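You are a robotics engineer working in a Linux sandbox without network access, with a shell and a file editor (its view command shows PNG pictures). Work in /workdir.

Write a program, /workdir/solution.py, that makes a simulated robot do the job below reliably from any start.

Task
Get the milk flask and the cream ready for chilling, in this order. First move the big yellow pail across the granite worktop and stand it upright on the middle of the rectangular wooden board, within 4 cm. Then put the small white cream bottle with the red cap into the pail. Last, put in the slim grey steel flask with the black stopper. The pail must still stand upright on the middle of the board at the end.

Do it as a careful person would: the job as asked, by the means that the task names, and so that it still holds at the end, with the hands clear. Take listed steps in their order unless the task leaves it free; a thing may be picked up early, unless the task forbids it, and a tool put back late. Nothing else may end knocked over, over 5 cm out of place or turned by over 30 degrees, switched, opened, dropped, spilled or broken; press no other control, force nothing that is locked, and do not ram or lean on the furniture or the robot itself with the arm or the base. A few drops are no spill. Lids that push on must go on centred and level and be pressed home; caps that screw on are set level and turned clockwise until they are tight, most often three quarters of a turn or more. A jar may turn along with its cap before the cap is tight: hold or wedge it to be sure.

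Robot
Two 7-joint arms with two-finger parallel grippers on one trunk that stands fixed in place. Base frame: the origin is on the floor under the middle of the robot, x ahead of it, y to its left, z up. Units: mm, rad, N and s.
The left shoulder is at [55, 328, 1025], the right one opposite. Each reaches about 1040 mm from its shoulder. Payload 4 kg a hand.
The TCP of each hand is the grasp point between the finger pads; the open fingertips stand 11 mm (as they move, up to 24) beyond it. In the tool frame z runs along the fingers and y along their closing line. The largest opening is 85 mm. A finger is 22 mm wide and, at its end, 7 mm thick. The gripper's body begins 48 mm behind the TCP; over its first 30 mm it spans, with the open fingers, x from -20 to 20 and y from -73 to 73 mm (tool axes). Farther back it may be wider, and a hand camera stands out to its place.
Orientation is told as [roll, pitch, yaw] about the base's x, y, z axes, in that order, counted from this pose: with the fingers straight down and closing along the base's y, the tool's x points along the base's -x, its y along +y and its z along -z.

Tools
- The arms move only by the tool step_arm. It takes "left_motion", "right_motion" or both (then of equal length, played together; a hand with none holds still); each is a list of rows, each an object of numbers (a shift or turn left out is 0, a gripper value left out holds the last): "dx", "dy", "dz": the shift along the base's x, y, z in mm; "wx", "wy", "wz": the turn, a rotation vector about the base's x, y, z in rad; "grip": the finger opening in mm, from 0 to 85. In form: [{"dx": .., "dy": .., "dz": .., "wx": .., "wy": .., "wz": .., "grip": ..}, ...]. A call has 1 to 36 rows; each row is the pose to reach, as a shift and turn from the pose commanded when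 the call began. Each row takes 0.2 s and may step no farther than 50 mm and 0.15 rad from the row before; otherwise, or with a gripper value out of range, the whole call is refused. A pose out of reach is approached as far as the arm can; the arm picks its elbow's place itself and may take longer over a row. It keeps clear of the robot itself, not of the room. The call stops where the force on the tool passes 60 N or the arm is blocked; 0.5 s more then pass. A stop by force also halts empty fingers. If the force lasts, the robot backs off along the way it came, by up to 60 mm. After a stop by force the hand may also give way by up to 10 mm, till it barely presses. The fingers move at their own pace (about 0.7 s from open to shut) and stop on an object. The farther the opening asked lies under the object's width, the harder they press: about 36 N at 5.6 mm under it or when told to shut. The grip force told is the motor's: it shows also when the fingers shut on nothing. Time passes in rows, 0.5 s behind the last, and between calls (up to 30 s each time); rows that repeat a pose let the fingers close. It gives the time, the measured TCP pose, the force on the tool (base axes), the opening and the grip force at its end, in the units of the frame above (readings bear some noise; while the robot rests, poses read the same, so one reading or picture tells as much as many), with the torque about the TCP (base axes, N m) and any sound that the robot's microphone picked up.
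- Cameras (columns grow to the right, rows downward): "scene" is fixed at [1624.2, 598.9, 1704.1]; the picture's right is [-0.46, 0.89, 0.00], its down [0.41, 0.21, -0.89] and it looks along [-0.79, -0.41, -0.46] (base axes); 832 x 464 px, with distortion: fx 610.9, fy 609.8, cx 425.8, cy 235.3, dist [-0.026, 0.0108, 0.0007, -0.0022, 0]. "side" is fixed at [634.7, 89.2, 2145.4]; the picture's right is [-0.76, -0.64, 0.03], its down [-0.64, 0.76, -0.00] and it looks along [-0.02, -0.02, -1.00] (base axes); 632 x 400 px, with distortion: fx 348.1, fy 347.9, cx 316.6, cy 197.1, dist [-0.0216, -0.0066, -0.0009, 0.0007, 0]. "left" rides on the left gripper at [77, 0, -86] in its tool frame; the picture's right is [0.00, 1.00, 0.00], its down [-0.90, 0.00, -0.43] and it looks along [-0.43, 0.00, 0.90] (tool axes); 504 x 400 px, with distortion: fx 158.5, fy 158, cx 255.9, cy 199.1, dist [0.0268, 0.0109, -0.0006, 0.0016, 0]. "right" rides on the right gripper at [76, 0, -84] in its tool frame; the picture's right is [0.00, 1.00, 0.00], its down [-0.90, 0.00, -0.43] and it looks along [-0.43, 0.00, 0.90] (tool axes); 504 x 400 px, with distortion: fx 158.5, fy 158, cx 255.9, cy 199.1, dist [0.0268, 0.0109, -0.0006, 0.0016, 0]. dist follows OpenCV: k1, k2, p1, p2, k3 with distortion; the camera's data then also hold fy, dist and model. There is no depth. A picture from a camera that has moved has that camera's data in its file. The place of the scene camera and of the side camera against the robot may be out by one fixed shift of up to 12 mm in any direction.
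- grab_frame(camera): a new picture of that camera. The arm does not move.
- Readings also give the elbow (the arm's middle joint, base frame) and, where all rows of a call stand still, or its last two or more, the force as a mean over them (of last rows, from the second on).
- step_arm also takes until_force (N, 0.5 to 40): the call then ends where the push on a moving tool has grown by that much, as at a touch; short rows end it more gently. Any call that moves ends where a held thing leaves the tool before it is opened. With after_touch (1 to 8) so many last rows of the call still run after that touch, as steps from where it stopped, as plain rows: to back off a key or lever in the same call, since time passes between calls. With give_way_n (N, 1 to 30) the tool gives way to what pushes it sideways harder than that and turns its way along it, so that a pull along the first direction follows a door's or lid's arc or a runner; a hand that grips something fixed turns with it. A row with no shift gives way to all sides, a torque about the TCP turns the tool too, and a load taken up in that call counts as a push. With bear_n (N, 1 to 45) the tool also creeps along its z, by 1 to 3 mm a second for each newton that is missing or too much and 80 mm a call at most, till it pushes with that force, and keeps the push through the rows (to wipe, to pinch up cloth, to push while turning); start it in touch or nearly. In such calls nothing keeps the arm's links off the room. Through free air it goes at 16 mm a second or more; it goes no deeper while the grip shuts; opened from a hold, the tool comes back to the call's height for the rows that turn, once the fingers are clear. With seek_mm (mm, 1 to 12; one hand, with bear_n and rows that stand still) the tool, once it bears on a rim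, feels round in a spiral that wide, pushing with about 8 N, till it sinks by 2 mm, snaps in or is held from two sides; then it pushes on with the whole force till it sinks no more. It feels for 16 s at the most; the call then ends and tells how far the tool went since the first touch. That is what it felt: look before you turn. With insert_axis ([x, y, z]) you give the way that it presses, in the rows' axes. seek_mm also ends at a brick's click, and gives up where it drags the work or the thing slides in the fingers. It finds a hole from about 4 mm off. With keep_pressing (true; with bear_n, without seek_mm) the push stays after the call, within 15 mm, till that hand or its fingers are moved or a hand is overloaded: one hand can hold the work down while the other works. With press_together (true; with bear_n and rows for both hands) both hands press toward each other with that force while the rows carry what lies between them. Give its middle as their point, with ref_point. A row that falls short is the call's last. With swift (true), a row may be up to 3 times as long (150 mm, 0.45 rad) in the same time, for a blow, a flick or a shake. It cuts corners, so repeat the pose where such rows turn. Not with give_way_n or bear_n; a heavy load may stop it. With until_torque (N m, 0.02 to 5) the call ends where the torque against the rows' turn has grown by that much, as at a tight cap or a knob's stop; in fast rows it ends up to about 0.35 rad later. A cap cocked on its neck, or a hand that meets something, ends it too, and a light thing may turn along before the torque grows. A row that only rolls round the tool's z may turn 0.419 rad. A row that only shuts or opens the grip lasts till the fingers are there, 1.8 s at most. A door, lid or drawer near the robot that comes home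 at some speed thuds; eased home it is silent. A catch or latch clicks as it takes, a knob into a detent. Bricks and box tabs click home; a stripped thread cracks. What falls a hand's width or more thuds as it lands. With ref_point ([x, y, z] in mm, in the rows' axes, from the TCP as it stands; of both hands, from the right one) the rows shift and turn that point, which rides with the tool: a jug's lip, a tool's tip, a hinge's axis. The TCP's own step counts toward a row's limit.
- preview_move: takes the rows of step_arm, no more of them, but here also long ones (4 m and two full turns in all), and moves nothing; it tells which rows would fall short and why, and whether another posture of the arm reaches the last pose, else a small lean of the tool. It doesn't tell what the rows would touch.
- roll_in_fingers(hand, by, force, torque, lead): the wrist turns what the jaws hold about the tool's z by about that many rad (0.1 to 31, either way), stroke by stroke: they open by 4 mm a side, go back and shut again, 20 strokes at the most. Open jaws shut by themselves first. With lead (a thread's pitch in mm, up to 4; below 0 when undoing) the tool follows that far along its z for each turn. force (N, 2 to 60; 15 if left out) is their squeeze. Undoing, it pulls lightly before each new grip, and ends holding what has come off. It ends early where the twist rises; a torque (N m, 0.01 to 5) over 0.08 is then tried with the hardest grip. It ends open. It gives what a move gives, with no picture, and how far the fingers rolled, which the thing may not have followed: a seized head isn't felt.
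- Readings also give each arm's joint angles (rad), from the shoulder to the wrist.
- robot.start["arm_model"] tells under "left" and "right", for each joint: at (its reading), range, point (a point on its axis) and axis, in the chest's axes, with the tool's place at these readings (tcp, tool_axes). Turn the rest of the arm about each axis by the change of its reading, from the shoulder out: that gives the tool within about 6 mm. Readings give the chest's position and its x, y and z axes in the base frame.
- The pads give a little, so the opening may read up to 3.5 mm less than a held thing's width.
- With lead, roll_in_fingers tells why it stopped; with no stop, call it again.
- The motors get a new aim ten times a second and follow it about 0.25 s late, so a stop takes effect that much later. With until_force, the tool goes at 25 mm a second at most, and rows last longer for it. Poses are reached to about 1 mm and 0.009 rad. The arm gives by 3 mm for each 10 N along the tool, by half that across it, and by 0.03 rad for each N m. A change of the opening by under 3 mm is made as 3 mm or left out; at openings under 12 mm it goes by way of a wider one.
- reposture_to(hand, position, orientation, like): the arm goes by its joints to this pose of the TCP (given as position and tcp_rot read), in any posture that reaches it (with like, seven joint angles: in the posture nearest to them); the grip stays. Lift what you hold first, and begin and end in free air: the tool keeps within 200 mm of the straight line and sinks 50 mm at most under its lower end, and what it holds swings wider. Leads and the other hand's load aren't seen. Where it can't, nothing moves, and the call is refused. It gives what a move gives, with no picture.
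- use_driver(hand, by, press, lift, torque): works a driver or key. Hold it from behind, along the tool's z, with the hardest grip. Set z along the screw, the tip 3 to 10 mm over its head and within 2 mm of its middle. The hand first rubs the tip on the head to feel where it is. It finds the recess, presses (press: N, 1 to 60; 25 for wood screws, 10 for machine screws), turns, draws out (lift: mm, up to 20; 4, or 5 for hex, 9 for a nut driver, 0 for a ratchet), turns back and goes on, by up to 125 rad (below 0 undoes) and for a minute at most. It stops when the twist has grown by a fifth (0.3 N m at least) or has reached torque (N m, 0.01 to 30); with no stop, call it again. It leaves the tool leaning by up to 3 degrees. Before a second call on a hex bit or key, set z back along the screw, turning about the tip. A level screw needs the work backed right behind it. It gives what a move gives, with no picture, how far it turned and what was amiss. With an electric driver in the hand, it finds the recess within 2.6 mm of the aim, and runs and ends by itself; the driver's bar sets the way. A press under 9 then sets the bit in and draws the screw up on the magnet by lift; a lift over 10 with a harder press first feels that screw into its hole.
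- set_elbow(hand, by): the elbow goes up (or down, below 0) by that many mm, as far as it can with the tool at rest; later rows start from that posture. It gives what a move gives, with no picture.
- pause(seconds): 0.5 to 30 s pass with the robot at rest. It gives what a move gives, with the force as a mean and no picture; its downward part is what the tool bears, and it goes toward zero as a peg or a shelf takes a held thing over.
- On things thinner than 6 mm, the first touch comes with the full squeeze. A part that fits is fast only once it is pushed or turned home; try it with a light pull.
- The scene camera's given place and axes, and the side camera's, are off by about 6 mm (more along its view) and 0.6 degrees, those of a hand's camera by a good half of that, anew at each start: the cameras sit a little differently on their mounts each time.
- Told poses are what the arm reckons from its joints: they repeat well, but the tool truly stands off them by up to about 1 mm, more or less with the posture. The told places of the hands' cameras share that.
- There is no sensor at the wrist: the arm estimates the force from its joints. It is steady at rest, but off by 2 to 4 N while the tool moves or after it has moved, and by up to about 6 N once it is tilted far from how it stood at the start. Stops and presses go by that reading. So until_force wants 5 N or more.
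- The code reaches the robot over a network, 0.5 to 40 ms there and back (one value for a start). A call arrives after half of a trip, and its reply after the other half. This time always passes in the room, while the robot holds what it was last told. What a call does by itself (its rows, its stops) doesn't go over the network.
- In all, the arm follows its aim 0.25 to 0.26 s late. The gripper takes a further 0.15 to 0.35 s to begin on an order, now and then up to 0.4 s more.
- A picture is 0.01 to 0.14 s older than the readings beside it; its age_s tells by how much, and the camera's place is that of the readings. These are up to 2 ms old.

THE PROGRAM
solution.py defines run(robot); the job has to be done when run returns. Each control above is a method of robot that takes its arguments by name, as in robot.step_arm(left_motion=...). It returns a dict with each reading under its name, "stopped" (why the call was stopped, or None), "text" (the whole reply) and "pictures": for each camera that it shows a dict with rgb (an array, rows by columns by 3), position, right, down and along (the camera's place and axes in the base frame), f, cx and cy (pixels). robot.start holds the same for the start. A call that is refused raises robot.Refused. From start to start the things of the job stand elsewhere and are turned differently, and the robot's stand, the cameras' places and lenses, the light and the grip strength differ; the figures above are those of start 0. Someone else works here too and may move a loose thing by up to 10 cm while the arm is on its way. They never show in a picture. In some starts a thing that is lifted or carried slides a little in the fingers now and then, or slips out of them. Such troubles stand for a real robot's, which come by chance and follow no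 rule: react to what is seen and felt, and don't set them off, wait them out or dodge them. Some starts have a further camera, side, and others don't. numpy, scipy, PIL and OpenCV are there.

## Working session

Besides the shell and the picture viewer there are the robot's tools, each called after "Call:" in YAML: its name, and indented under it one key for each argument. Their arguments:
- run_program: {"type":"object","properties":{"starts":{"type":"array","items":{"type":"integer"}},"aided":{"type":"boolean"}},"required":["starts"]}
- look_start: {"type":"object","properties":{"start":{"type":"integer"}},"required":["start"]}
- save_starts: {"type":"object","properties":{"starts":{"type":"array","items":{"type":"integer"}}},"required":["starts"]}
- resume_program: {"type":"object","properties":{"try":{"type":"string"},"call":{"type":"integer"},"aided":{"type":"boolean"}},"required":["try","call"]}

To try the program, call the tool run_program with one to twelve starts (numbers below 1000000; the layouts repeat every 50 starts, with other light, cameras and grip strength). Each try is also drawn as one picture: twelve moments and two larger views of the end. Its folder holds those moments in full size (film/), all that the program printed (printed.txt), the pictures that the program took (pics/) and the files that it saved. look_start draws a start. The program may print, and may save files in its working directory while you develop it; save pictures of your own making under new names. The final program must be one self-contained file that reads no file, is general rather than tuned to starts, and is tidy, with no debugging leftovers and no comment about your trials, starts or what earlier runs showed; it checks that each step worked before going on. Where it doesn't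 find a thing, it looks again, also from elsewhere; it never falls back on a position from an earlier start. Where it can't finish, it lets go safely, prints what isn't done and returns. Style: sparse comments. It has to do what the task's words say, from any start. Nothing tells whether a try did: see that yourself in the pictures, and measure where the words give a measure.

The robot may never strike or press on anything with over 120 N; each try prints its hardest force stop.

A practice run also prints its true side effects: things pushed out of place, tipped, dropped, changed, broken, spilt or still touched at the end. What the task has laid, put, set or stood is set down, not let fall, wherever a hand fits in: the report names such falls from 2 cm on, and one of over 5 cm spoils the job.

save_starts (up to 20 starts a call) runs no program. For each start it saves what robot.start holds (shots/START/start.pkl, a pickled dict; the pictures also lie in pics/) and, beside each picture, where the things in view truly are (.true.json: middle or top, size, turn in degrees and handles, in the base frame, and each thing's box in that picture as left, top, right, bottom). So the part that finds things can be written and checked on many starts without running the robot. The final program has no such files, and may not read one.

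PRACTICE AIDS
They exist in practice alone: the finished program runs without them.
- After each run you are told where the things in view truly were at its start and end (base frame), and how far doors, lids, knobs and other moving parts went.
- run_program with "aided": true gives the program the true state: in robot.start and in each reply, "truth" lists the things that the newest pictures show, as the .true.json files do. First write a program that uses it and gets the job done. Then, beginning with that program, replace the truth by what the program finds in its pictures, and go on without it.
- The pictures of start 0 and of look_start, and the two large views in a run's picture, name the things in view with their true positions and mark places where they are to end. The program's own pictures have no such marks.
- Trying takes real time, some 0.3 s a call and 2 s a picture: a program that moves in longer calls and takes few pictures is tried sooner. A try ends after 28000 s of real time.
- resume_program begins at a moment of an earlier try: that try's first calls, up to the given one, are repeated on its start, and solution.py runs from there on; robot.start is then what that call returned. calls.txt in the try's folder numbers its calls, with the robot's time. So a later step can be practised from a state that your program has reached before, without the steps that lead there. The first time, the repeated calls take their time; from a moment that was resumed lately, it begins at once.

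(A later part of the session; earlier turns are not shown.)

```bash
cd /workdir; cat src/e_job.py
```

```text
# ---------------------------------------------------------------- the job

class Job:
    def __init__(self, robot):
        self.robot = robot
        self.readings = dict(robot.start)
        self.arms = [Arm(robot, name, self.readings) for name in HANDS]
        self.eyes = Eyes(robot, self.arms)
        self.views = []
        self.board = self.pail = None
        self.feet = {}
        self.stowed = set()
        self.fallen = False  # a bottle is in the pail but was not seen standing
        self.corrections = 0
        self.relays = {CREAM: 0, FLASK: 0}

    @property
    def scene(self):
        return Scene(self.pail, dict(self.feet))

    def nearest_arm(self, place):
        return min(self.arms, key=lambda arm: span(arm.shoulder, place))

    def pail_goal(self):
        """The board's middle, or a little short of it where the arm could not reach into the pail there."""
        shoulder = self.nearest_arm(self.board).shoulder
        short = np.interp(span(shoulder, self.board), [830, 870, 930], [0, 20, 29])
        return at_height(self.board, BOARD_TOP) - short * direction(bearing(self.board - shoulder))

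    def pail_placed(self):
        shoulder = self.nearest_arm(self.board).shoulder
        too_far = span(shoulder, self.pail) > max(span(shoulder, self.pail_goal()), 845) + 10
        fussy = self.corrections < 1 and not self.stowed
        return span(self.pail, self.board) < (35 if fussy else 38) and not (too_far and fussy)

    def look_at(self, arm, place, stand_off=170, sides=(0,)):
        """Adds views of a place, taken from above the things on the worktop."""
        distance = np.clip(span(place, arm.shoulder) - stand_off, 370, 680)
        for side in sides:
            arm.fly(arm.lookout(bearing(place - arm.shoulder) + side / distance, distance))
            self.views.append(self.eyes.view(arm.name))
        arm.park()

    def seek(self, name, finder, last_seen=None):
        """Tries the views at hand, then adds views from elsewhere until the finder is sure."""
        guess, sure = finder(self.views)
        places = [place for place in (last_seen, guess, self.board) if place is not None]
        looks = [(self.nearest_arm(place), place, side) for side in (0, -120, 120) for place in places]
        looks += [(arm, arm.post[:3], side) for side in (-200, 200) for arm in self.arms]
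        while not sure:
            if not looks:
                raise Trouble(f"the {name} is nowhere to be seen standing")
            arm, place, side = looks.pop(0)
            self.look_at(arm, place, sides=(side,))
            guess, sure = finder(self.views)
        return guess

    def locate(self, bottle, views):
        for within in (PAIL_FOOT, math.inf) if bottle in self.stowed else (math.inf,):
            foot, sure = find_bottle(views, bottle, self.board, self.pail, within)
            if sure:
                return foot, True
        if bottle in self.stowed and shows_in_pail(views, bottle, self.pail):
            self.fallen = True
            return self.feet[bottle], True
        return foot, False

    def survey(self):
        self.views, self.fallen = self.eyes.all_views(), False
        pail = self.seek("pail", lambda views: find_pail(views, self.board), self.pail)
        for bottle in self.stowed:
            self.feet[bottle] = self.feet[bottle] + pail - self.pail
        self.pail = pail
        self.eyes.align(self.views, pail)
        self.board = self.seek("board", lambda views: find_board(views, pail, self.board), self.board)
        if self.stowed:
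            self.look_at(self.nearest_arm(pail), pail)
        for bottle in (CREAM, FLASK):
            self.feet[bottle] = self.seek(bottle.name, functools.partial(self.locate, bottle), self.feet.get(bottle))
        self.stowed = {bottle for bottle, foot in self.feet.items() if self.scene.in_pail(foot)}
        debug_survey(self)

    def find_spots(self, bottle):
        """Free places on the worktop near the board, no farther back than the board is."""
        place = (self.board + self.feet[bottle]) / 2
        for arm in self.arms:
            if span(arm.shoulder, place) < REACH + WRIST:
                self.look_at(arm, place, 320, (-90, 60))
        spots = free_spots(self.views, place, self.board)
        depth = np.min([span(np.vstack([spots[:, :3], self.board]), arm.shoulder) for arm in self.arms], axis=0)
        return spots[depth[:-1] < max(depth[-1], 800) + 40]

    def grip_pail(self, haul, foot, lean):
        """Returns the lowest place of the foot at which the pail can be held level."""
        arm = haul.arm
        arm.grip(50)
        for height in (130, 55, 0):
            above = height * (UP + PAIL_TAPER * direction(haul.azimuth))
            pose = lean.tilted(haul.pose(foot + above, haul.azimuth))
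            if height > 100:
                arm.fly(pose)
            else:
                arm.follow(arm.path(pose), 14, until_force=TOUCH)
            seen, merit = refine([lean.righted(self.eyes.view(arm.name))], pail_match, foot, (6, 6, 0))
            debug_track('bucket', seen, merit)
            if merit < 0.24 or span(seen, foot) > 13:
                raise Trouble("the pail has moved")
            if arm.pose[2] > pose[2] + 6:
                raise Trouble("the fingers did not get over the pail's rim")
            foot = foot + (seen - foot) * 0.4 * (height > 0)
        arm.grip(0)
        if not 3 < arm.opening < 18:
            raise Trouble("the fingers missed the pail's rim")
        return foot + UP * np.linalg.norm(lean.turn[2, :2]) * 2 * PAIL_FOOT

    def move_pail(self):
        self.corrections += span(self.pail, self.board) < 40
        self.look_at(self.nearest_arm(self.board), self.board, 230)
        self.board = self.seek("board", lambda views: find_board(views, self.pail, self.board), self.board)
        lean, foot = find_lean(self.views, self.pail, self.board)
        spout = self.seek("pail's spout", lambda views: find_spout([lean.righted(view) for view in views], foot), foot)
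        goal = self.pail_goal()
        outside = {bottle: foot for bottle, foot in self.feet.items() if bottle not in self.stowed}
        haul = plan_haul(self.arms, foot, bearing(spout - foot), goal, outside)
        log('haul', haul.arm.name, haul.pitch, haul.sense, np.degrees([haul.azimuth, haul.goal_azimuth]), goal, 'spout err', np.degrees(wrap(bearing(spout - self.pail) - np.radians(TRUTH['bucket']['yaw'] + 90))) if TRUTH else '')
        arm, foot = haul.arm, self.grip_pail(haul, foot, lean)
        lift = PAIL_LIFT / 2 if FLASK in self.stowed else PAIL_LIFT  # a full pail would hang too crooked
        hanging = [*at_height(foot, WORKTOP + lift), haul.azimuth]
        arm.travel(arm.path(*[haul.pose(place, haul.azimuth, True) for place in (foot + 14 * UP, hanging[:3])]), 10)
        for _ in range(3):
            goal = self.pail_goal()
            way = np.linspace(hanging, [*at_height(goal, hanging[2]), haul.goal_azimuth], 20)
            arm.travel(within_reach(arm.shoulder, [haul.pose(step[:3], step[3], True) for step in way]), 18)
            hanging = way[-1]
            board, sure = find_board(self.eyes.all_views(), hanging[:3], self.board)
            debug_note(arm, 'bucket', 'over')
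            if not sure or span(board, self.board) < 20:
                break
            self.board = board
        down = haul.pose(goal, haul.goal_azimuth)
        arm.travel(arm.path(haul.pose(goal + 16 * UP, haul.goal_azimuth, True), shifted(down, 8 * UP)), 8)
        arm.follow(arm.path(shifted(down, -9 * UP)), 3, until_force=TOUCH)
        log('  down', arm.pose[:3] - down[:3])
        arm.grip(44)
        clear = shifted(down, 25 * UP)
        arm.travel(arm.path(clear, backed_off(clear, 70)), 15)
        arm.park()

    def pick(self, carry):
        arm, bottle = carry.arm, carry.bottle
        foot, match = self.feet[bottle], functools.partial(cap_match, bottle=bottle, pail=self.pail)
        arm.grip(bottle.opening)
        for back in (150, 90, 45, 0):
            pose = backed_off(holding(arm.shoulder, bottle, foot, carry.grip_skew, carry.pitch)[0], back)
            if back > 100:
                arm.fly(pose)
            else:
                arm.travel(arm.path(pose), 15)
            seen, merit = refine([self.eyes.view(arm.name)], match, foot, (5, 5, 0))
            debug_track(bottle.name, seen, merit)
            if merit < 0.3 or span(seen, foot) > (18 if back else 9):
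                raise Trouble(f"the {bottle.name} has moved")
            foot = seen if back else foot
        self.feet[bottle] = foot
        arm.grip(0)
        if abs(arm.opening - 2 * bottle.cap_radius + 1) > 6:
            raise Trouble(f"the fingers missed the {bottle.name}")
        feet = polyline([foot, foot + UP * LIFT], 5)
        arm.travel(holding(arm.shoulder, bottle, feet, carry.grip_skew, carry.pitch)[0], 12)

    def carry(self, carry):
        arm, bottle, into_pail = carry.arm, carry.bottle, self.scene.in_pail(carry.goal)
        log('carry', bottle.name, arm.name, 'pitch %.0f skews %.0f %.0f' % tuple(np.degrees([carry.pitch, carry.grip_skew, carry.goal_skew])), carry.goal, 'merit %.0f' % carry.merit, 'STOW' if into_pail else 'RELAY')
        self.pick(carry)
        poses, _ = carry_route(carry, self.scene)
        top = len(poses) - 1 - np.argmax(poses[::-1, 2] > poses[:, 2].max() - 8)
        try:
            arm.travel(poses[:top + 1], 22)
        except Trouble:
            if into_pail and span(arm.pose, self.pail) < PAIL_RIM:
                self.feet[bottle] = carry.goal  # it may have dropped in; the next survey tells
                self.stowed.add(bottle)
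            raise
        if into_pail:
            seen, merit = refine(self.eyes.all_views(), pail_match, self.pail, (6, 6, 0))
            debug_track('bucket', seen, merit); debug_note(arm, bottle.name, 'over')
            if merit < 0.24 or span(seen, self.pail) > 14:
                raise Trouble("the pail has moved")
        end = holding(arm.shoulder, bottle, carry.goal + UP * np.array([[15], [-4]]), carry.goal_skew, carry.pitch)[0]
        if not arm.follow(np.vstack([poses[top:], end[:1]]), 14, until_force=TOUCH):
            arm.follow(end[1:], 3, until_force=TOUCH)
        log('  down', self.readings['stopped'], arm.pose[:3] - end[1, :3])
        hover = carry.goal[2] - ground(carry.goal, self.board, self.pail)
        leeway = 2.4 * CREAM.radius if self.fallen and into_pail else np.clip(50 - hover, 8, 30)
        if arm.loaded and arm.off(end[1]) > leeway:
            raise Trouble(f"the {bottle.name} met something on its way down")
        arm.grip(min(2 * bottle.cap_radius + 18, 85))
        self.feet[bottle] = carry.goal
        if into_pail:
            self.stowed.add(bottle)
        else:
            self.relays[bottle] += 1
        self.withdraw(arm)

    def withdraw(self, arm):
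        """Draws the opened hand back by the way that leaves the most room."""
        ways = [arm.path(backed_off(arm.pose, 150, steeper)) for steeper in (0.2, 0.5, 0.8)]
        room = [worth(self.scene.arm_gap(arm.shoulder, way, arm.opening)).mean() for way in ways]
        arm.travel(ways[np.argmax(room - np.array([0, 0.2, 0.4]))], 18)
        arm.park()

    def plan(self, bottle, later):
        follower = FLASK if bottle == CREAM and FLASK not in self.stowed else None
        return plan_bottle(self.arms, bottle, follower, lambda: self.find_spots(bottle), self.scene, later,
                           6 * self.relays[bottle])

    def early_carry(self):
        """The Carry, if any, that fetches a bottle from where the pail is about to block the way to it."""
        goal = self.pail_goal()
        for bottle, foot in self.feet.items():
            if span(foot, goal) < 300 and bottle not in self.stowed and not self.relays[bottle]:
                later = Scene(goal + 10 * direction(bearing(foot - goal)), dict(self.feet))
                carry = self.plan(bottle, later)
                if not later.in_pail(carry.goal):
                    return carry
        return None

    def next_step(self):
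        """Looks, and does the first thing that is still to do; true once all is done."""
        self.survey()
        if not self.pail_placed():
            carry = self.early_carry()
            if carry:
                self.carry(carry)
            else:
                self.move_pail()
            return False
        for bottle in (CREAM, FLASK):
            if bottle not in self.stowed:
                self.carry(self.plan(bottle, self.scene))
                return False
        return True

    def recover(self):
        """Puts back what a hand still holds, lets go and withdraws."""
        for arm in self.arms:
            if arm.off(arm.post) > 20:
                self.readings.update(self.robot.pause(seconds=1.0))
                if arm.loaded:
                    arm.put_back()
                arm.grip(np.clip(arm.opening + 20, 44, 85))
                with contextlib.suppress(Trouble):
                    self.withdraw(arm)

    def undone(self):
        placed = self.board is not None and span(self.pail, self.board) < 40
        return ["the pail is not on the middle of the board"] * (not placed) + [
            f"the {bottle.name} is not in the pail" for bottle in (CREAM, FLASK) if bottle not in self.stowed]

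    def run(self):
        for arm in self.arms:
            try:
                self.eyes.mounts[arm.name] = mounting_error([self.eyes.view(arm.name) for _ in arm.unfold()])
            except Trouble as trouble:
                print(f"Going on with the {arm.name} camera as told: {trouble}.")
        failures = 0
        for _ in range(30):
            try:
                if self.next_step():
                    print("Done: the pail stands on the board with the cream and the flask in it.")
                    return
                failures = 0
            except (Trouble, self.robot.Refused) as trouble:
                print(f"Looking again: {trouble}.")
                log("TROUBLE", trouble, self.readings['t'])
                failures += 1
                self.recover()
                if failures > 7 or debug_hopeless([trouble]):
                    break
        print("Not done:", "; ".join(self.undone() or ["the result could not be checked"]) + ".")


def run(robot):
    Job(debug_robot(robot)).run()
```

```bash
cd /workdir; cat src/c_plan.py
```

```text
# ---------------------------------------------------------------- clearance and reach

def hand_spheres(opening):
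    """Rows of x, y, z (tool axes) and radius that cover the hand."""
    half, tip = opening / 2, 24 - 13 * (opening / 85) ** 2
    balls = [(0, 0, z, 39) for z in range(-130, -260, -18)] + [(0, 0, -285, 48), (0, 0, -315, 54), (78, 0, -100, 20)]
    for side in (-1, 1):
        knuckle = 52 + opening / 20
        balls += [(-46, 8 * side, z, 13) for z in (-92, -110)]
        balls += [(0, 18 * side, z, 21) for z in (-68, -92)]
        balls += [(57, 28 * side, -152, 19), (0, knuckle * side, -76, 16), (0, (half + 16) * side, tip - 50, 16),
                  (0, (half + 16 + knuckle) / 2 * side, tip / 2 - 63, 16)]
        balls += [(x, (half + 4) * side, tip - back, 6) for x in (-6, 6) for back in (5, 18, 31)]
    return np.array(balls, float)


def wrist_of(poses):
    return poses[..., :3] - WRIST * axes_of(poses)[..., 2]


def forearm_slope(shoulder, poses):
    """How steeply the forearm rises toward the wrist when the elbow is up."""
    wrist = wrist_of(poses) - shoulder
    reach = np.linalg.norm(wrist, axis=-1)
    fold = np.arccos(np.clip((FOREARM ** 2 + reach ** 2 - UPPER_ARM ** 2) / (2 * FOREARM * reach), -1, 1))
    return np.arcsin(wrist[..., 2] / reach) - fold


def arm_spheres(shoulder, poses, opening, elbow=None):
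    """Centres and radii of spheres that cover the arm."""
    balls, wrist = hand_spheres(opening), wrist_of(poses)
    if elbow is None:
        slope = forearm_slope(shoulder, poses)[..., None]
        elbow = wrist - FOREARM * (direction(bearing(wrist - shoulder)) * np.cos(slope) + UP * np.sin(slope))
    parts = np.linspace(0.2, 1, 5)[:, None]
    links = [a[..., None, :] + parts * (b - a)[..., None, :] for a, b in ((wrist, elbow), (elbow, shoulder))]
    hand = poses[..., None, :3] + balls[:, :3] @ np.swapaxes(axes_of(poses), -1, -2)
    return np.concatenate([hand, *links], -2), np.concatenate([balls[:, 3], np.full(10, 54.0)])


def gap_to_pail(points, pail):
    """Distance from the pail's wall, inside or outside."""
    r, z = span(points, pail) - PAIL_FOOT, points[..., 2] - pail[2]
    lean, rise = PAIL_RIM - 3 - PAIL_FOOT, PAIL_HEIGHT - 4
    along = np.clip((r * lean + z * rise) / (lean ** 2 + rise ** 2), 0, 1)
    return np.minimum(np.hypot(r - along * lean, z - along * rise) - 2, np.hypot(r - lean - 3, z - rise) - 5)


def gap_to_bottle(points, bottle, foot):
    r, z = span(points, foot), points[..., 2] - foot[2]
    gaps = []
    for radius, top in ((bottle.radius, bottle.shoulder + 10), (bottle.cap_radius, bottle.height)):
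        out, up = r - radius, z - top
        gaps.append(np.hypot(np.maximum(out, 0), np.maximum(up, 0)) + np.minimum(np.maximum(out, up), 0))
    return np.minimum(*gaps)


@dataclass
class Scene:
    """The feet of the pail and of the bottles that have to be kept clear of."""
    pail: np.ndarray
    bottles: dict

    def without(self, bottle):
        return Scene(self.pail, {b: foot for b, foot in self.bottles.items() if b != bottle})

    def after(self, carry):
        return Scene(self.pail, {**self.bottles, carry.bottle: carry.goal})

    def in_pail(self, place):
        return span(place, self.pail) < PAIL_FOOT

    def gap(self, points):
        gaps = [gap_to_bottle(points, bottle, foot) for bottle, foot in self.bottles.items()]
        if self.pail is not None:
            gaps.append(gap_to_pail(points, self.pail))
        return np.min(gaps + [np.full(points.shape[:-1], 999.0)], axis=0)

    def arm_gap(self, shoulder, poses, opening):
        centres, radii = arm_spheres(shoulder, poses, opening)
        return (np.minimum(self.gap(centres), centres[..., 2] - BOARD_TOP) - radii).min(-1)

    def load_gap(self, shoulder, poses, feet, bottle):
        """Clearance of an arm and the bottle that hangs in its hand, the foot at the given places."""
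        axis = poses[..., :3] + bottle.grip_lead * axes_of(poses)[..., 2] - feet
        axis = axis / np.linalg.norm(axis, axis=-1, keepdims=True)
        across = direction(poses[..., 3] + math.pi / 2)
        turns = np.linspace(0, 2 * math.pi, 16, endpoint=False)[:, None]
        edge = feet[..., None, :] + bottle.radius * (
            np.cos(turns) * across[..., None, :] + np.sin(turns) * np.cross(axis, across)[..., None, :])
        core = feet[..., None, :] + np.linspace(bottle.radius, bottle.shoulder, 7)[:, None] * axis[..., None, :]
        return np.min([self.arm_gap(shoulder, poses, 2 * bottle.cap_radius), self.gap(edge).min(-1),
                       self.gap(core).min(-1) - bottle.radius], axis=0)


def spare_reach(shoulder, poses):
    return REACH - np.linalg.norm(wrist_of(poses) - shoulder, axis=-1)


def strain(shoulder, poses):
    """Above zero where the hand is nearly in line with the forearm, so that the wrist may flip."""
    return np.clip(0.25 - forearm_slope(shoulder, poses) - poses[..., 4], 0, 0.4)


def holding(shoulder, bottle, feet, skew, pitch):
    """Poses for a bottle gripped at this pitch, swung out only as far as the reach demands.

    Returns the poses and the bottle's tilt; skew is the heading against the line from the shoulder.
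    """
    away = feet - shoulder
    heading = bearing(away) + skew
    ahead = direction(heading)
    back = (WRIST + bottle.grip_lead) * np.cos(pitch)
    rise = (WRIST + bottle.grip_lead) * np.sin(pitch) + bottle.grip_height
    lever, out = np.hypot(back, rise), (away * ahead).sum(-1)
    cosine = ((away ** 2).sum(-1) + lever ** 2 - REACH ** 2) / (2 * lever * np.hypot(out, away[..., 2]))
    tilt = np.arctan2(rise, back) + np.arctan2(away[..., 2], out) - np.arccos(np.clip(cosine, -1, 1))
    tilt = np.maximum(tilt, 0) + (cosine > 1)
    cap = feet + bottle.grip_height * (UP * np.cos(tilt)[..., None] - ahead * np.sin(tilt)[..., None])
    poses = np.concatenate([cap, np.stack(np.broadcast_arrays(heading, pitch - tilt, 0.0), -1)], -1)
    poses[..., :3] -= bottle.grip_lead * axes_of(poses)[..., 2]
    return poses, tilt


def within_reach(shoulder, poses):
    """The poses with the hand levelled as far as it takes to reach them."""
    poses = np.array(poses, float)
    for _ in range(60):
        poses[..., 4] -= 0.01 * (spare_reach(shoulder, poses) < -0.5)
    return poses


def backed_off(poses, distance, steeper=0.2):
    """The poses drawn back from a grip, somewhat steeper than along the fingers."""
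    slope = np.minimum(poses[..., 4, None] + steeper, math.pi / 2)
    way = UP * np.sin(slope) - direction(poses[..., 3]) * np.cos(slope)
    return poses + distance * np.concatenate([way, np.zeros_like(way)], -1)


# ---------------------------------------------------------------- planning

PITCHES = np.radians(np.arange(15.0, 78.0, 2.0))
PAIL_SPOTS = np.concatenate([radius * direction(np.radians(np.arange(0, 360, 12))) for radius in (30, 42, 49, 55)])
SAFE_GAP = 8.0
HOPELESS = -50.0
LIFT = 50.0


@dataclass
class Carry:
    """One move of a bottle: which arm grips it how, and where it is let go."""
    bottle: Bottle
    arm: "Arm"
    pitch: float
    goal: np.ndarray
    goal_skew: float
    merit: float
    grip_skew: float = 0.0


def worth(room):
    """What a gap is worth: no more beyond ample room, and much less when it gets tight."""
    return np.minimum(room, 18) - 3 * np.maximum(SAFE_GAP - room, 0)


def grip_options(shoulder, bottle, foot, scene):
    """For each pitch the best skew at which to grip or stand a bottle here, and its merit."""
    skews = np.radians(np.arange(-48, 49, 8))
    poses, _ = holding(shoulder, bottle, foot, skews, PITCHES[:, None])
    _, tilt = holding(shoulder, bottle, foot + 2 * direction(bearing(foot - shoulder)), skews, PITCHES[:, None])
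    scene = scene.without(bottle)
    room = np.min([scene.arm_gap(shoulder, backed_off(poses, back), bottle.opening) for back in (0, 30, 70, 130)], 0)
    merit = worth(room) + 8 - 4 * np.abs(skews) - 20 * strain(shoulder, poses) - 1000 * (tilt > 0)
    return skews[merit.argmax(1)], merit.max(1)


def stow_options(shoulder, bottle, scene):
    """For each pitch and spot in the pail the merit, skew and height at which to let a bottle go.

    The height is above zero only where the hand does not fit in deep enough to stand the bottle.
    """
    skews = np.radians([-12, -6, 0, 6, 12])
    scene = scene.without(bottle)
    feet = (scene.pail + PAIL_SPOTS + UP * PAIL_FLOOR)[None, :, None]
    best = np.full((3, len(PITCHES), len(PAIL_SPOTS)), -1000.0)
    if span(shoulder, scene.pail) > REACH + WRIST - 80:
        return best
    _, swing = holding(shoulder, bottle, feet + UP * PAIL_HEIGHT, 0.0, PITCHES[:, None, None])
    unease = 4 * np.abs(skews) + 6 * np.abs(PITCHES - 0.7)[:, None, None] + 40 * np.maximum(swing - 0.35, 0)
    for height in (0, 6, 12, 18, 26, 34, 42):
        gaps = [scene.gap(feet + UP * 20) - bottle.radius + 4]
        for rise in (0, 50):
            poses, tilt = holding(shoulder, bottle, feet + UP * (height + rise), skews, PITCHES[:, None, None])
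            gaps.append(scene.arm_gap(shoulder, poses, 2 * bottle.cap_radius + 14) - 1000 * tilt * (rise == 0))
        merit = worth(np.min(np.broadcast_arrays(*gaps), 0)) - unease - 0.8 * height
        option = np.stack(np.broadcast_arrays(merit.max(-1), skews[merit.argmax(-1)], height))
        best = np.where(option[0] > best[0], option, best)
        if best[0].max() > 20 - 0.8 * (height + 6):
            break
    return best


def stow_carries(arms, bottle, scene, follower):
    """For each arm and pitch the best Carry into the pail that leaves a spot for the bottle that follows."""
    left_over = np.full(len(PAIL_SPOTS), 18.0)
    if follower:
        merits = [stow_options(arm.shoulder, follower, scene.without(bottle))[0] for arm in arms]
        apart = span(PAIL_SPOTS[:, None], PAIL_SPOTS[None]) - bottle.radius - follower.radius
        left_over = np.minimum(worth(apart), np.max(merits, axis=(0, 1))).max(1)
    carries = {}
    for arm in arms:
        merit, skew, height = stow_options(arm.shoulder, bottle, scene)
        merit = 0.8 * np.minimum(merit, left_over) + 0.1 * (merit + left_over)
        carries[arm] = [Carry(bottle, arm, PITCHES[k], scene.pail + PAIL_SPOTS[i] + UP * (PAIL_FLOOR + height[k, i]),
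                              skew[k, i], merit[k, i]) for k, i in enumerate(merit.argmax(1))]
    return carries


def carry_route(carry, scene):
    """Poses that take a bottle from over its place to over its goal, and their merit."""
    bottle, shoulder, goal = carry.bottle, carry.arm.shoulder, carry.goal
    start, scene = scene.bottles[bottle] + UP * LIFT, scene.without(bottle)
    if scene.in_pail(goal):
        high = scene.pail[2] + PAIL_HEIGHT + 35
        toward = direction(bearing(scene.pail - start)) * max(span(start, scene.pail) - 230, 0)
        home, inward = direction(bearing(shoulder - start)), direction(bearing(shoulder - goal))
        routes = [[start, at_height(start + part * toward + pull * home, high), at_height(goal + short * inward, high),
                   at_height(goal + short * inward / 2, high - 110), goal + UP * 15]
                  for part, pull, short in itertools.product((1, 0.5, 0), (0, 60, 120), (0, 30, 60))]
    else:
        across = np.cross(UP, direction(bearing(goal - start)))
        end, high = at_height(goal, start[2]), WORKTOP + FLASK.height + 30
        routes = [[start, (start + end) / 2 + swerve * across, end] for swerve in (0, 50, -50, 100, -100)]
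        routes.append([start, at_height(start, high), at_height(goal, high), end])
    options = []
    for corners in routes:
        feet = polyline(corners, 10)
        done = np.concatenate([[0], np.cumsum(span(feet[1:], feet[:-1]))])
        skews = np.interp(done, [0, max(done[-1] - 120, done[-1] / 2)], [carry.grip_skew, carry.goal_skew])
        poses, tilt = holding(shoulder, bottle, feet, skews, carry.pitch)
        gaps = scene.load_gap(shoulder, poses, feet, bottle)
        merit = worth(gaps.min()) + 4 - 60 * max(tilt.max() - 0.33, 0)
        options.append((merit + 0.3 * np.minimum(gaps, 30).mean() - 30 * tilt.max() - 0.1 * len(feet), poses, merit))
    return max(options, key=lambda option: option[0])[1:]


def best_carry(carries, scene):
    """The best of these carries, given by arm and pitch, once the grip and the way are taken into account."""
    options = []
    for arm, by_pitch in carries.items():
        bottle = by_pitch[0].bottle
        for carry, skew, merit in zip(by_pitch, *grip_options(arm.shoulder, bottle, scene.bottles[bottle], scene)):
            options.append(replace(carry, grip_skew=skew, merit=min(merit, carry.merit) + 0.01 * merit))
    options.sort(key=lambda option: -option.merit)
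    best = None
    for carry in options[:3]:
        if best is None or carry.merit > max(best.merit + 1, HOPELESS):
            carry.merit = min(carry.merit, carry_route(carry, scene)[1])
            best = carry if best is None or carry.merit > best.merit else best
    return best


def worktop_carries(arms, bottle, spots, hopes, now, later):
    """Carries to spread-out spots of the worktop (x, y, z, free radius), the most hopeful first."""
    places, free = spots[:, :3], spots[:, 3] - bottle.radius
    for scene in (now, later):
        free = np.minimum(free, scene.without(bottle).gap(places + UP * 100) - bottle.radius - 30)
        free = np.minimum(free, span(places, scene.pail) - PAIL_RIM - bottle.radius - 30)
    cost = 0.4 * np.maximum(25 - free, 0) + 0.04 * np.maximum(span(places, now.bottles[bottle]) - 400, 0)
    open_way = span(np.linspace(places, now.bottles[bottle], 8), now.pail).min(0) > PAIL_FOOT
    hopes = np.where((free > 6) & open_way, hopes - cost, -math.inf)
    for _ in range(10):
        if not (hopes > HOPELESS).any():
            return
        i = hopes.argmax()
        hopes[span(places, places[i]) < 40] = -math.inf
        carries = {arm: [Carry(bottle, arm, pitch, places[i], skew, merit - 6 * abs(pitch - 0.7))
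                         for pitch, skew, merit in zip(PITCHES, *grip_options(arm.shoulder, bottle, places[i], now))]
                   for arm in arms}
        carry = best_carry(carries, now)
        if carry.merit > SAFE_GAP:
            yield carry, cost[i]


def plan_bottle(arms, bottle, follower, find_spots, now, later, slack):
    """The next Carry toward getting a bottle into the pail, with the pail as it is now and as it will stand.

    That is straight into the pail if it can be, else to a spot that the better arm reaches; if the
    follower is in the way of both, it is stood aside first.
    """
    stows = stow_carries(arms, bottle, later, follower)
    good = min(max(carry.merit for carry in itertools.chain(*stows.values())) - 4, 10) - slack
    direct = best_carry(stows, later)
    if direct.merit >= good:
        return direct
    spots = find_spots()
    places = spots[:, :3]
    hopes = np.full(len(places), -math.inf)
    for carry in itertools.chain(*stows.values()):
        shoulder = carry.arm.shoulder
        _, tilt = holding(shoulder, bottle, places + 12 * direction(bearing(places - shoulder)), 0.0, carry.pitch)
        hopes = np.maximum(hopes, np.where(tilt == 0, carry.merit - 0.01 * span(places, shoulder), -math.inf))

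    def best_way(now, later):
        best = best_carry(stows, later)
        for relay, cost in worktop_carries(arms, bottle, spots, hopes, now, later):
            relay.merit = min(relay.merit, best_carry(stows, later.after(relay)).merit) - cost - 2
            best = max(best, relay, key=lambda carry: carry.merit)
            if best.merit >= good + 1:
                break
        return best

    best = best_way(now, later)
    if best.merit < good - 2 and follower:
        nearest = np.min([span(places, arm.shoulder) for arm in arms], axis=0)
        aside = 0.1 * np.minimum(span(places, now.bottles[bottle]), 200) - 0.02 * nearest
        for carry, cost in worktop_carries(arms, follower, spots, aside, now, later):
            carry.merit = min(carry.merit, best_way(now.after(carry), later.after(carry)).merit) - cost - 2
            best = max(best, carry, key=lambda carry: carry.merit)
            if best.merit >= good:
                break
    if best.merit < HOPELESS:
        raise Trouble(f"there is no way to get at the {bottle.name}")
    return best


@dataclass
class Haul:
    """One move of the pail: how and where its rim is pinched, and where that point of the rim ends."""
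    arm: "Arm"
    pitch: float
    depth: float
    sag: float  # how far the hanging pail turns in the pads
    sense: int
    azimuth: float = 0.0
    goal_azimuth: float = 0.0

    def pose(self, foot, azimuth, hanging=False):
        """The hand at the rim; it leans against the sag to keep a hanging pail level."""
        out = direction(azimuth)
        along = self.sense * np.cross(UP, out)
        lean = PAIL_TAPER + self.sag * hanging
        wall = out * math.sin(lean) + UP * math.cos(lean)
        x = along * math.sin(self.pitch) + wall * math.cos(self.pitch)
        z = along * math.cos(self.pitch) - wall * math.sin(self.pitch)
        position = foot + out * (PAIL_RIM + 1) - 4 * along + UP * (PAIL_HEIGHT - self.depth)
        return pose_of(position, np.column_stack([x, np.cross(z, x), z]))


RIM_GRIPS = ((0.87, 18.0, 0.19), (0.79, 15.0, 0.21), (0.70, 11.0, 0.26))  # pitch, depth, sag
PAIL_LIFT = 60.0


def plan_haul(arms, foot, spout, goal, bottles):
    """Pinches the rim between the bail's lugs and the spout, as steeply as the reach allows."""
    def comfort(haul, place, azimuth):
        shoulder = haul.arm.shoulder
        poses = np.array([haul.pose(place, azimuth), haul.pose(at_height(place, BOARD_TOP + 25), azimuth, True)])
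        skew = np.abs(wrap(poses[0, 3] - bearing(place - shoulder)))
        spare = spare_reach(shoulder, poses).min()
        if spare < 0 or skew > 1.4 or Scene(None, bottles).arm_gap(shoulder, poses, 50).min() < 15:
            return -math.inf
        return -skew - max(20 - spare, 0) / 30 - 3 * strain(shoulder, poses).max()

    best = -math.inf, None
    for arm, grip, sense in itertools.product(arms, RIM_GRIPS, (1, -1)):
        haul = Haul(arm, *grip, sense)
        for offset in np.radians([68, 60, 50, 40, 30, -68, -60, -50, -40, -30]):
            azimuth = spout + offset
            merit = comfort(haul, foot, azimuth) - 2 * abs(abs(offset) - 0.94) + 8 * haul.pitch
            for turn in np.radians(np.arange(-120, 121, 10)):
                if merit - 0.5 * abs(turn) > best[0]:
                    total = merit - 0.5 * abs(turn) + comfort(haul, goal, azimuth + turn)
                    if total > best[0]:
                        best = total, replace(haul, azimuth=azimuth, goal_azimuth=azimuth + turn)
    if best[1] is None:
        raise Trouble("no grip on the pail's rim is within reach")
    return best[1]
```

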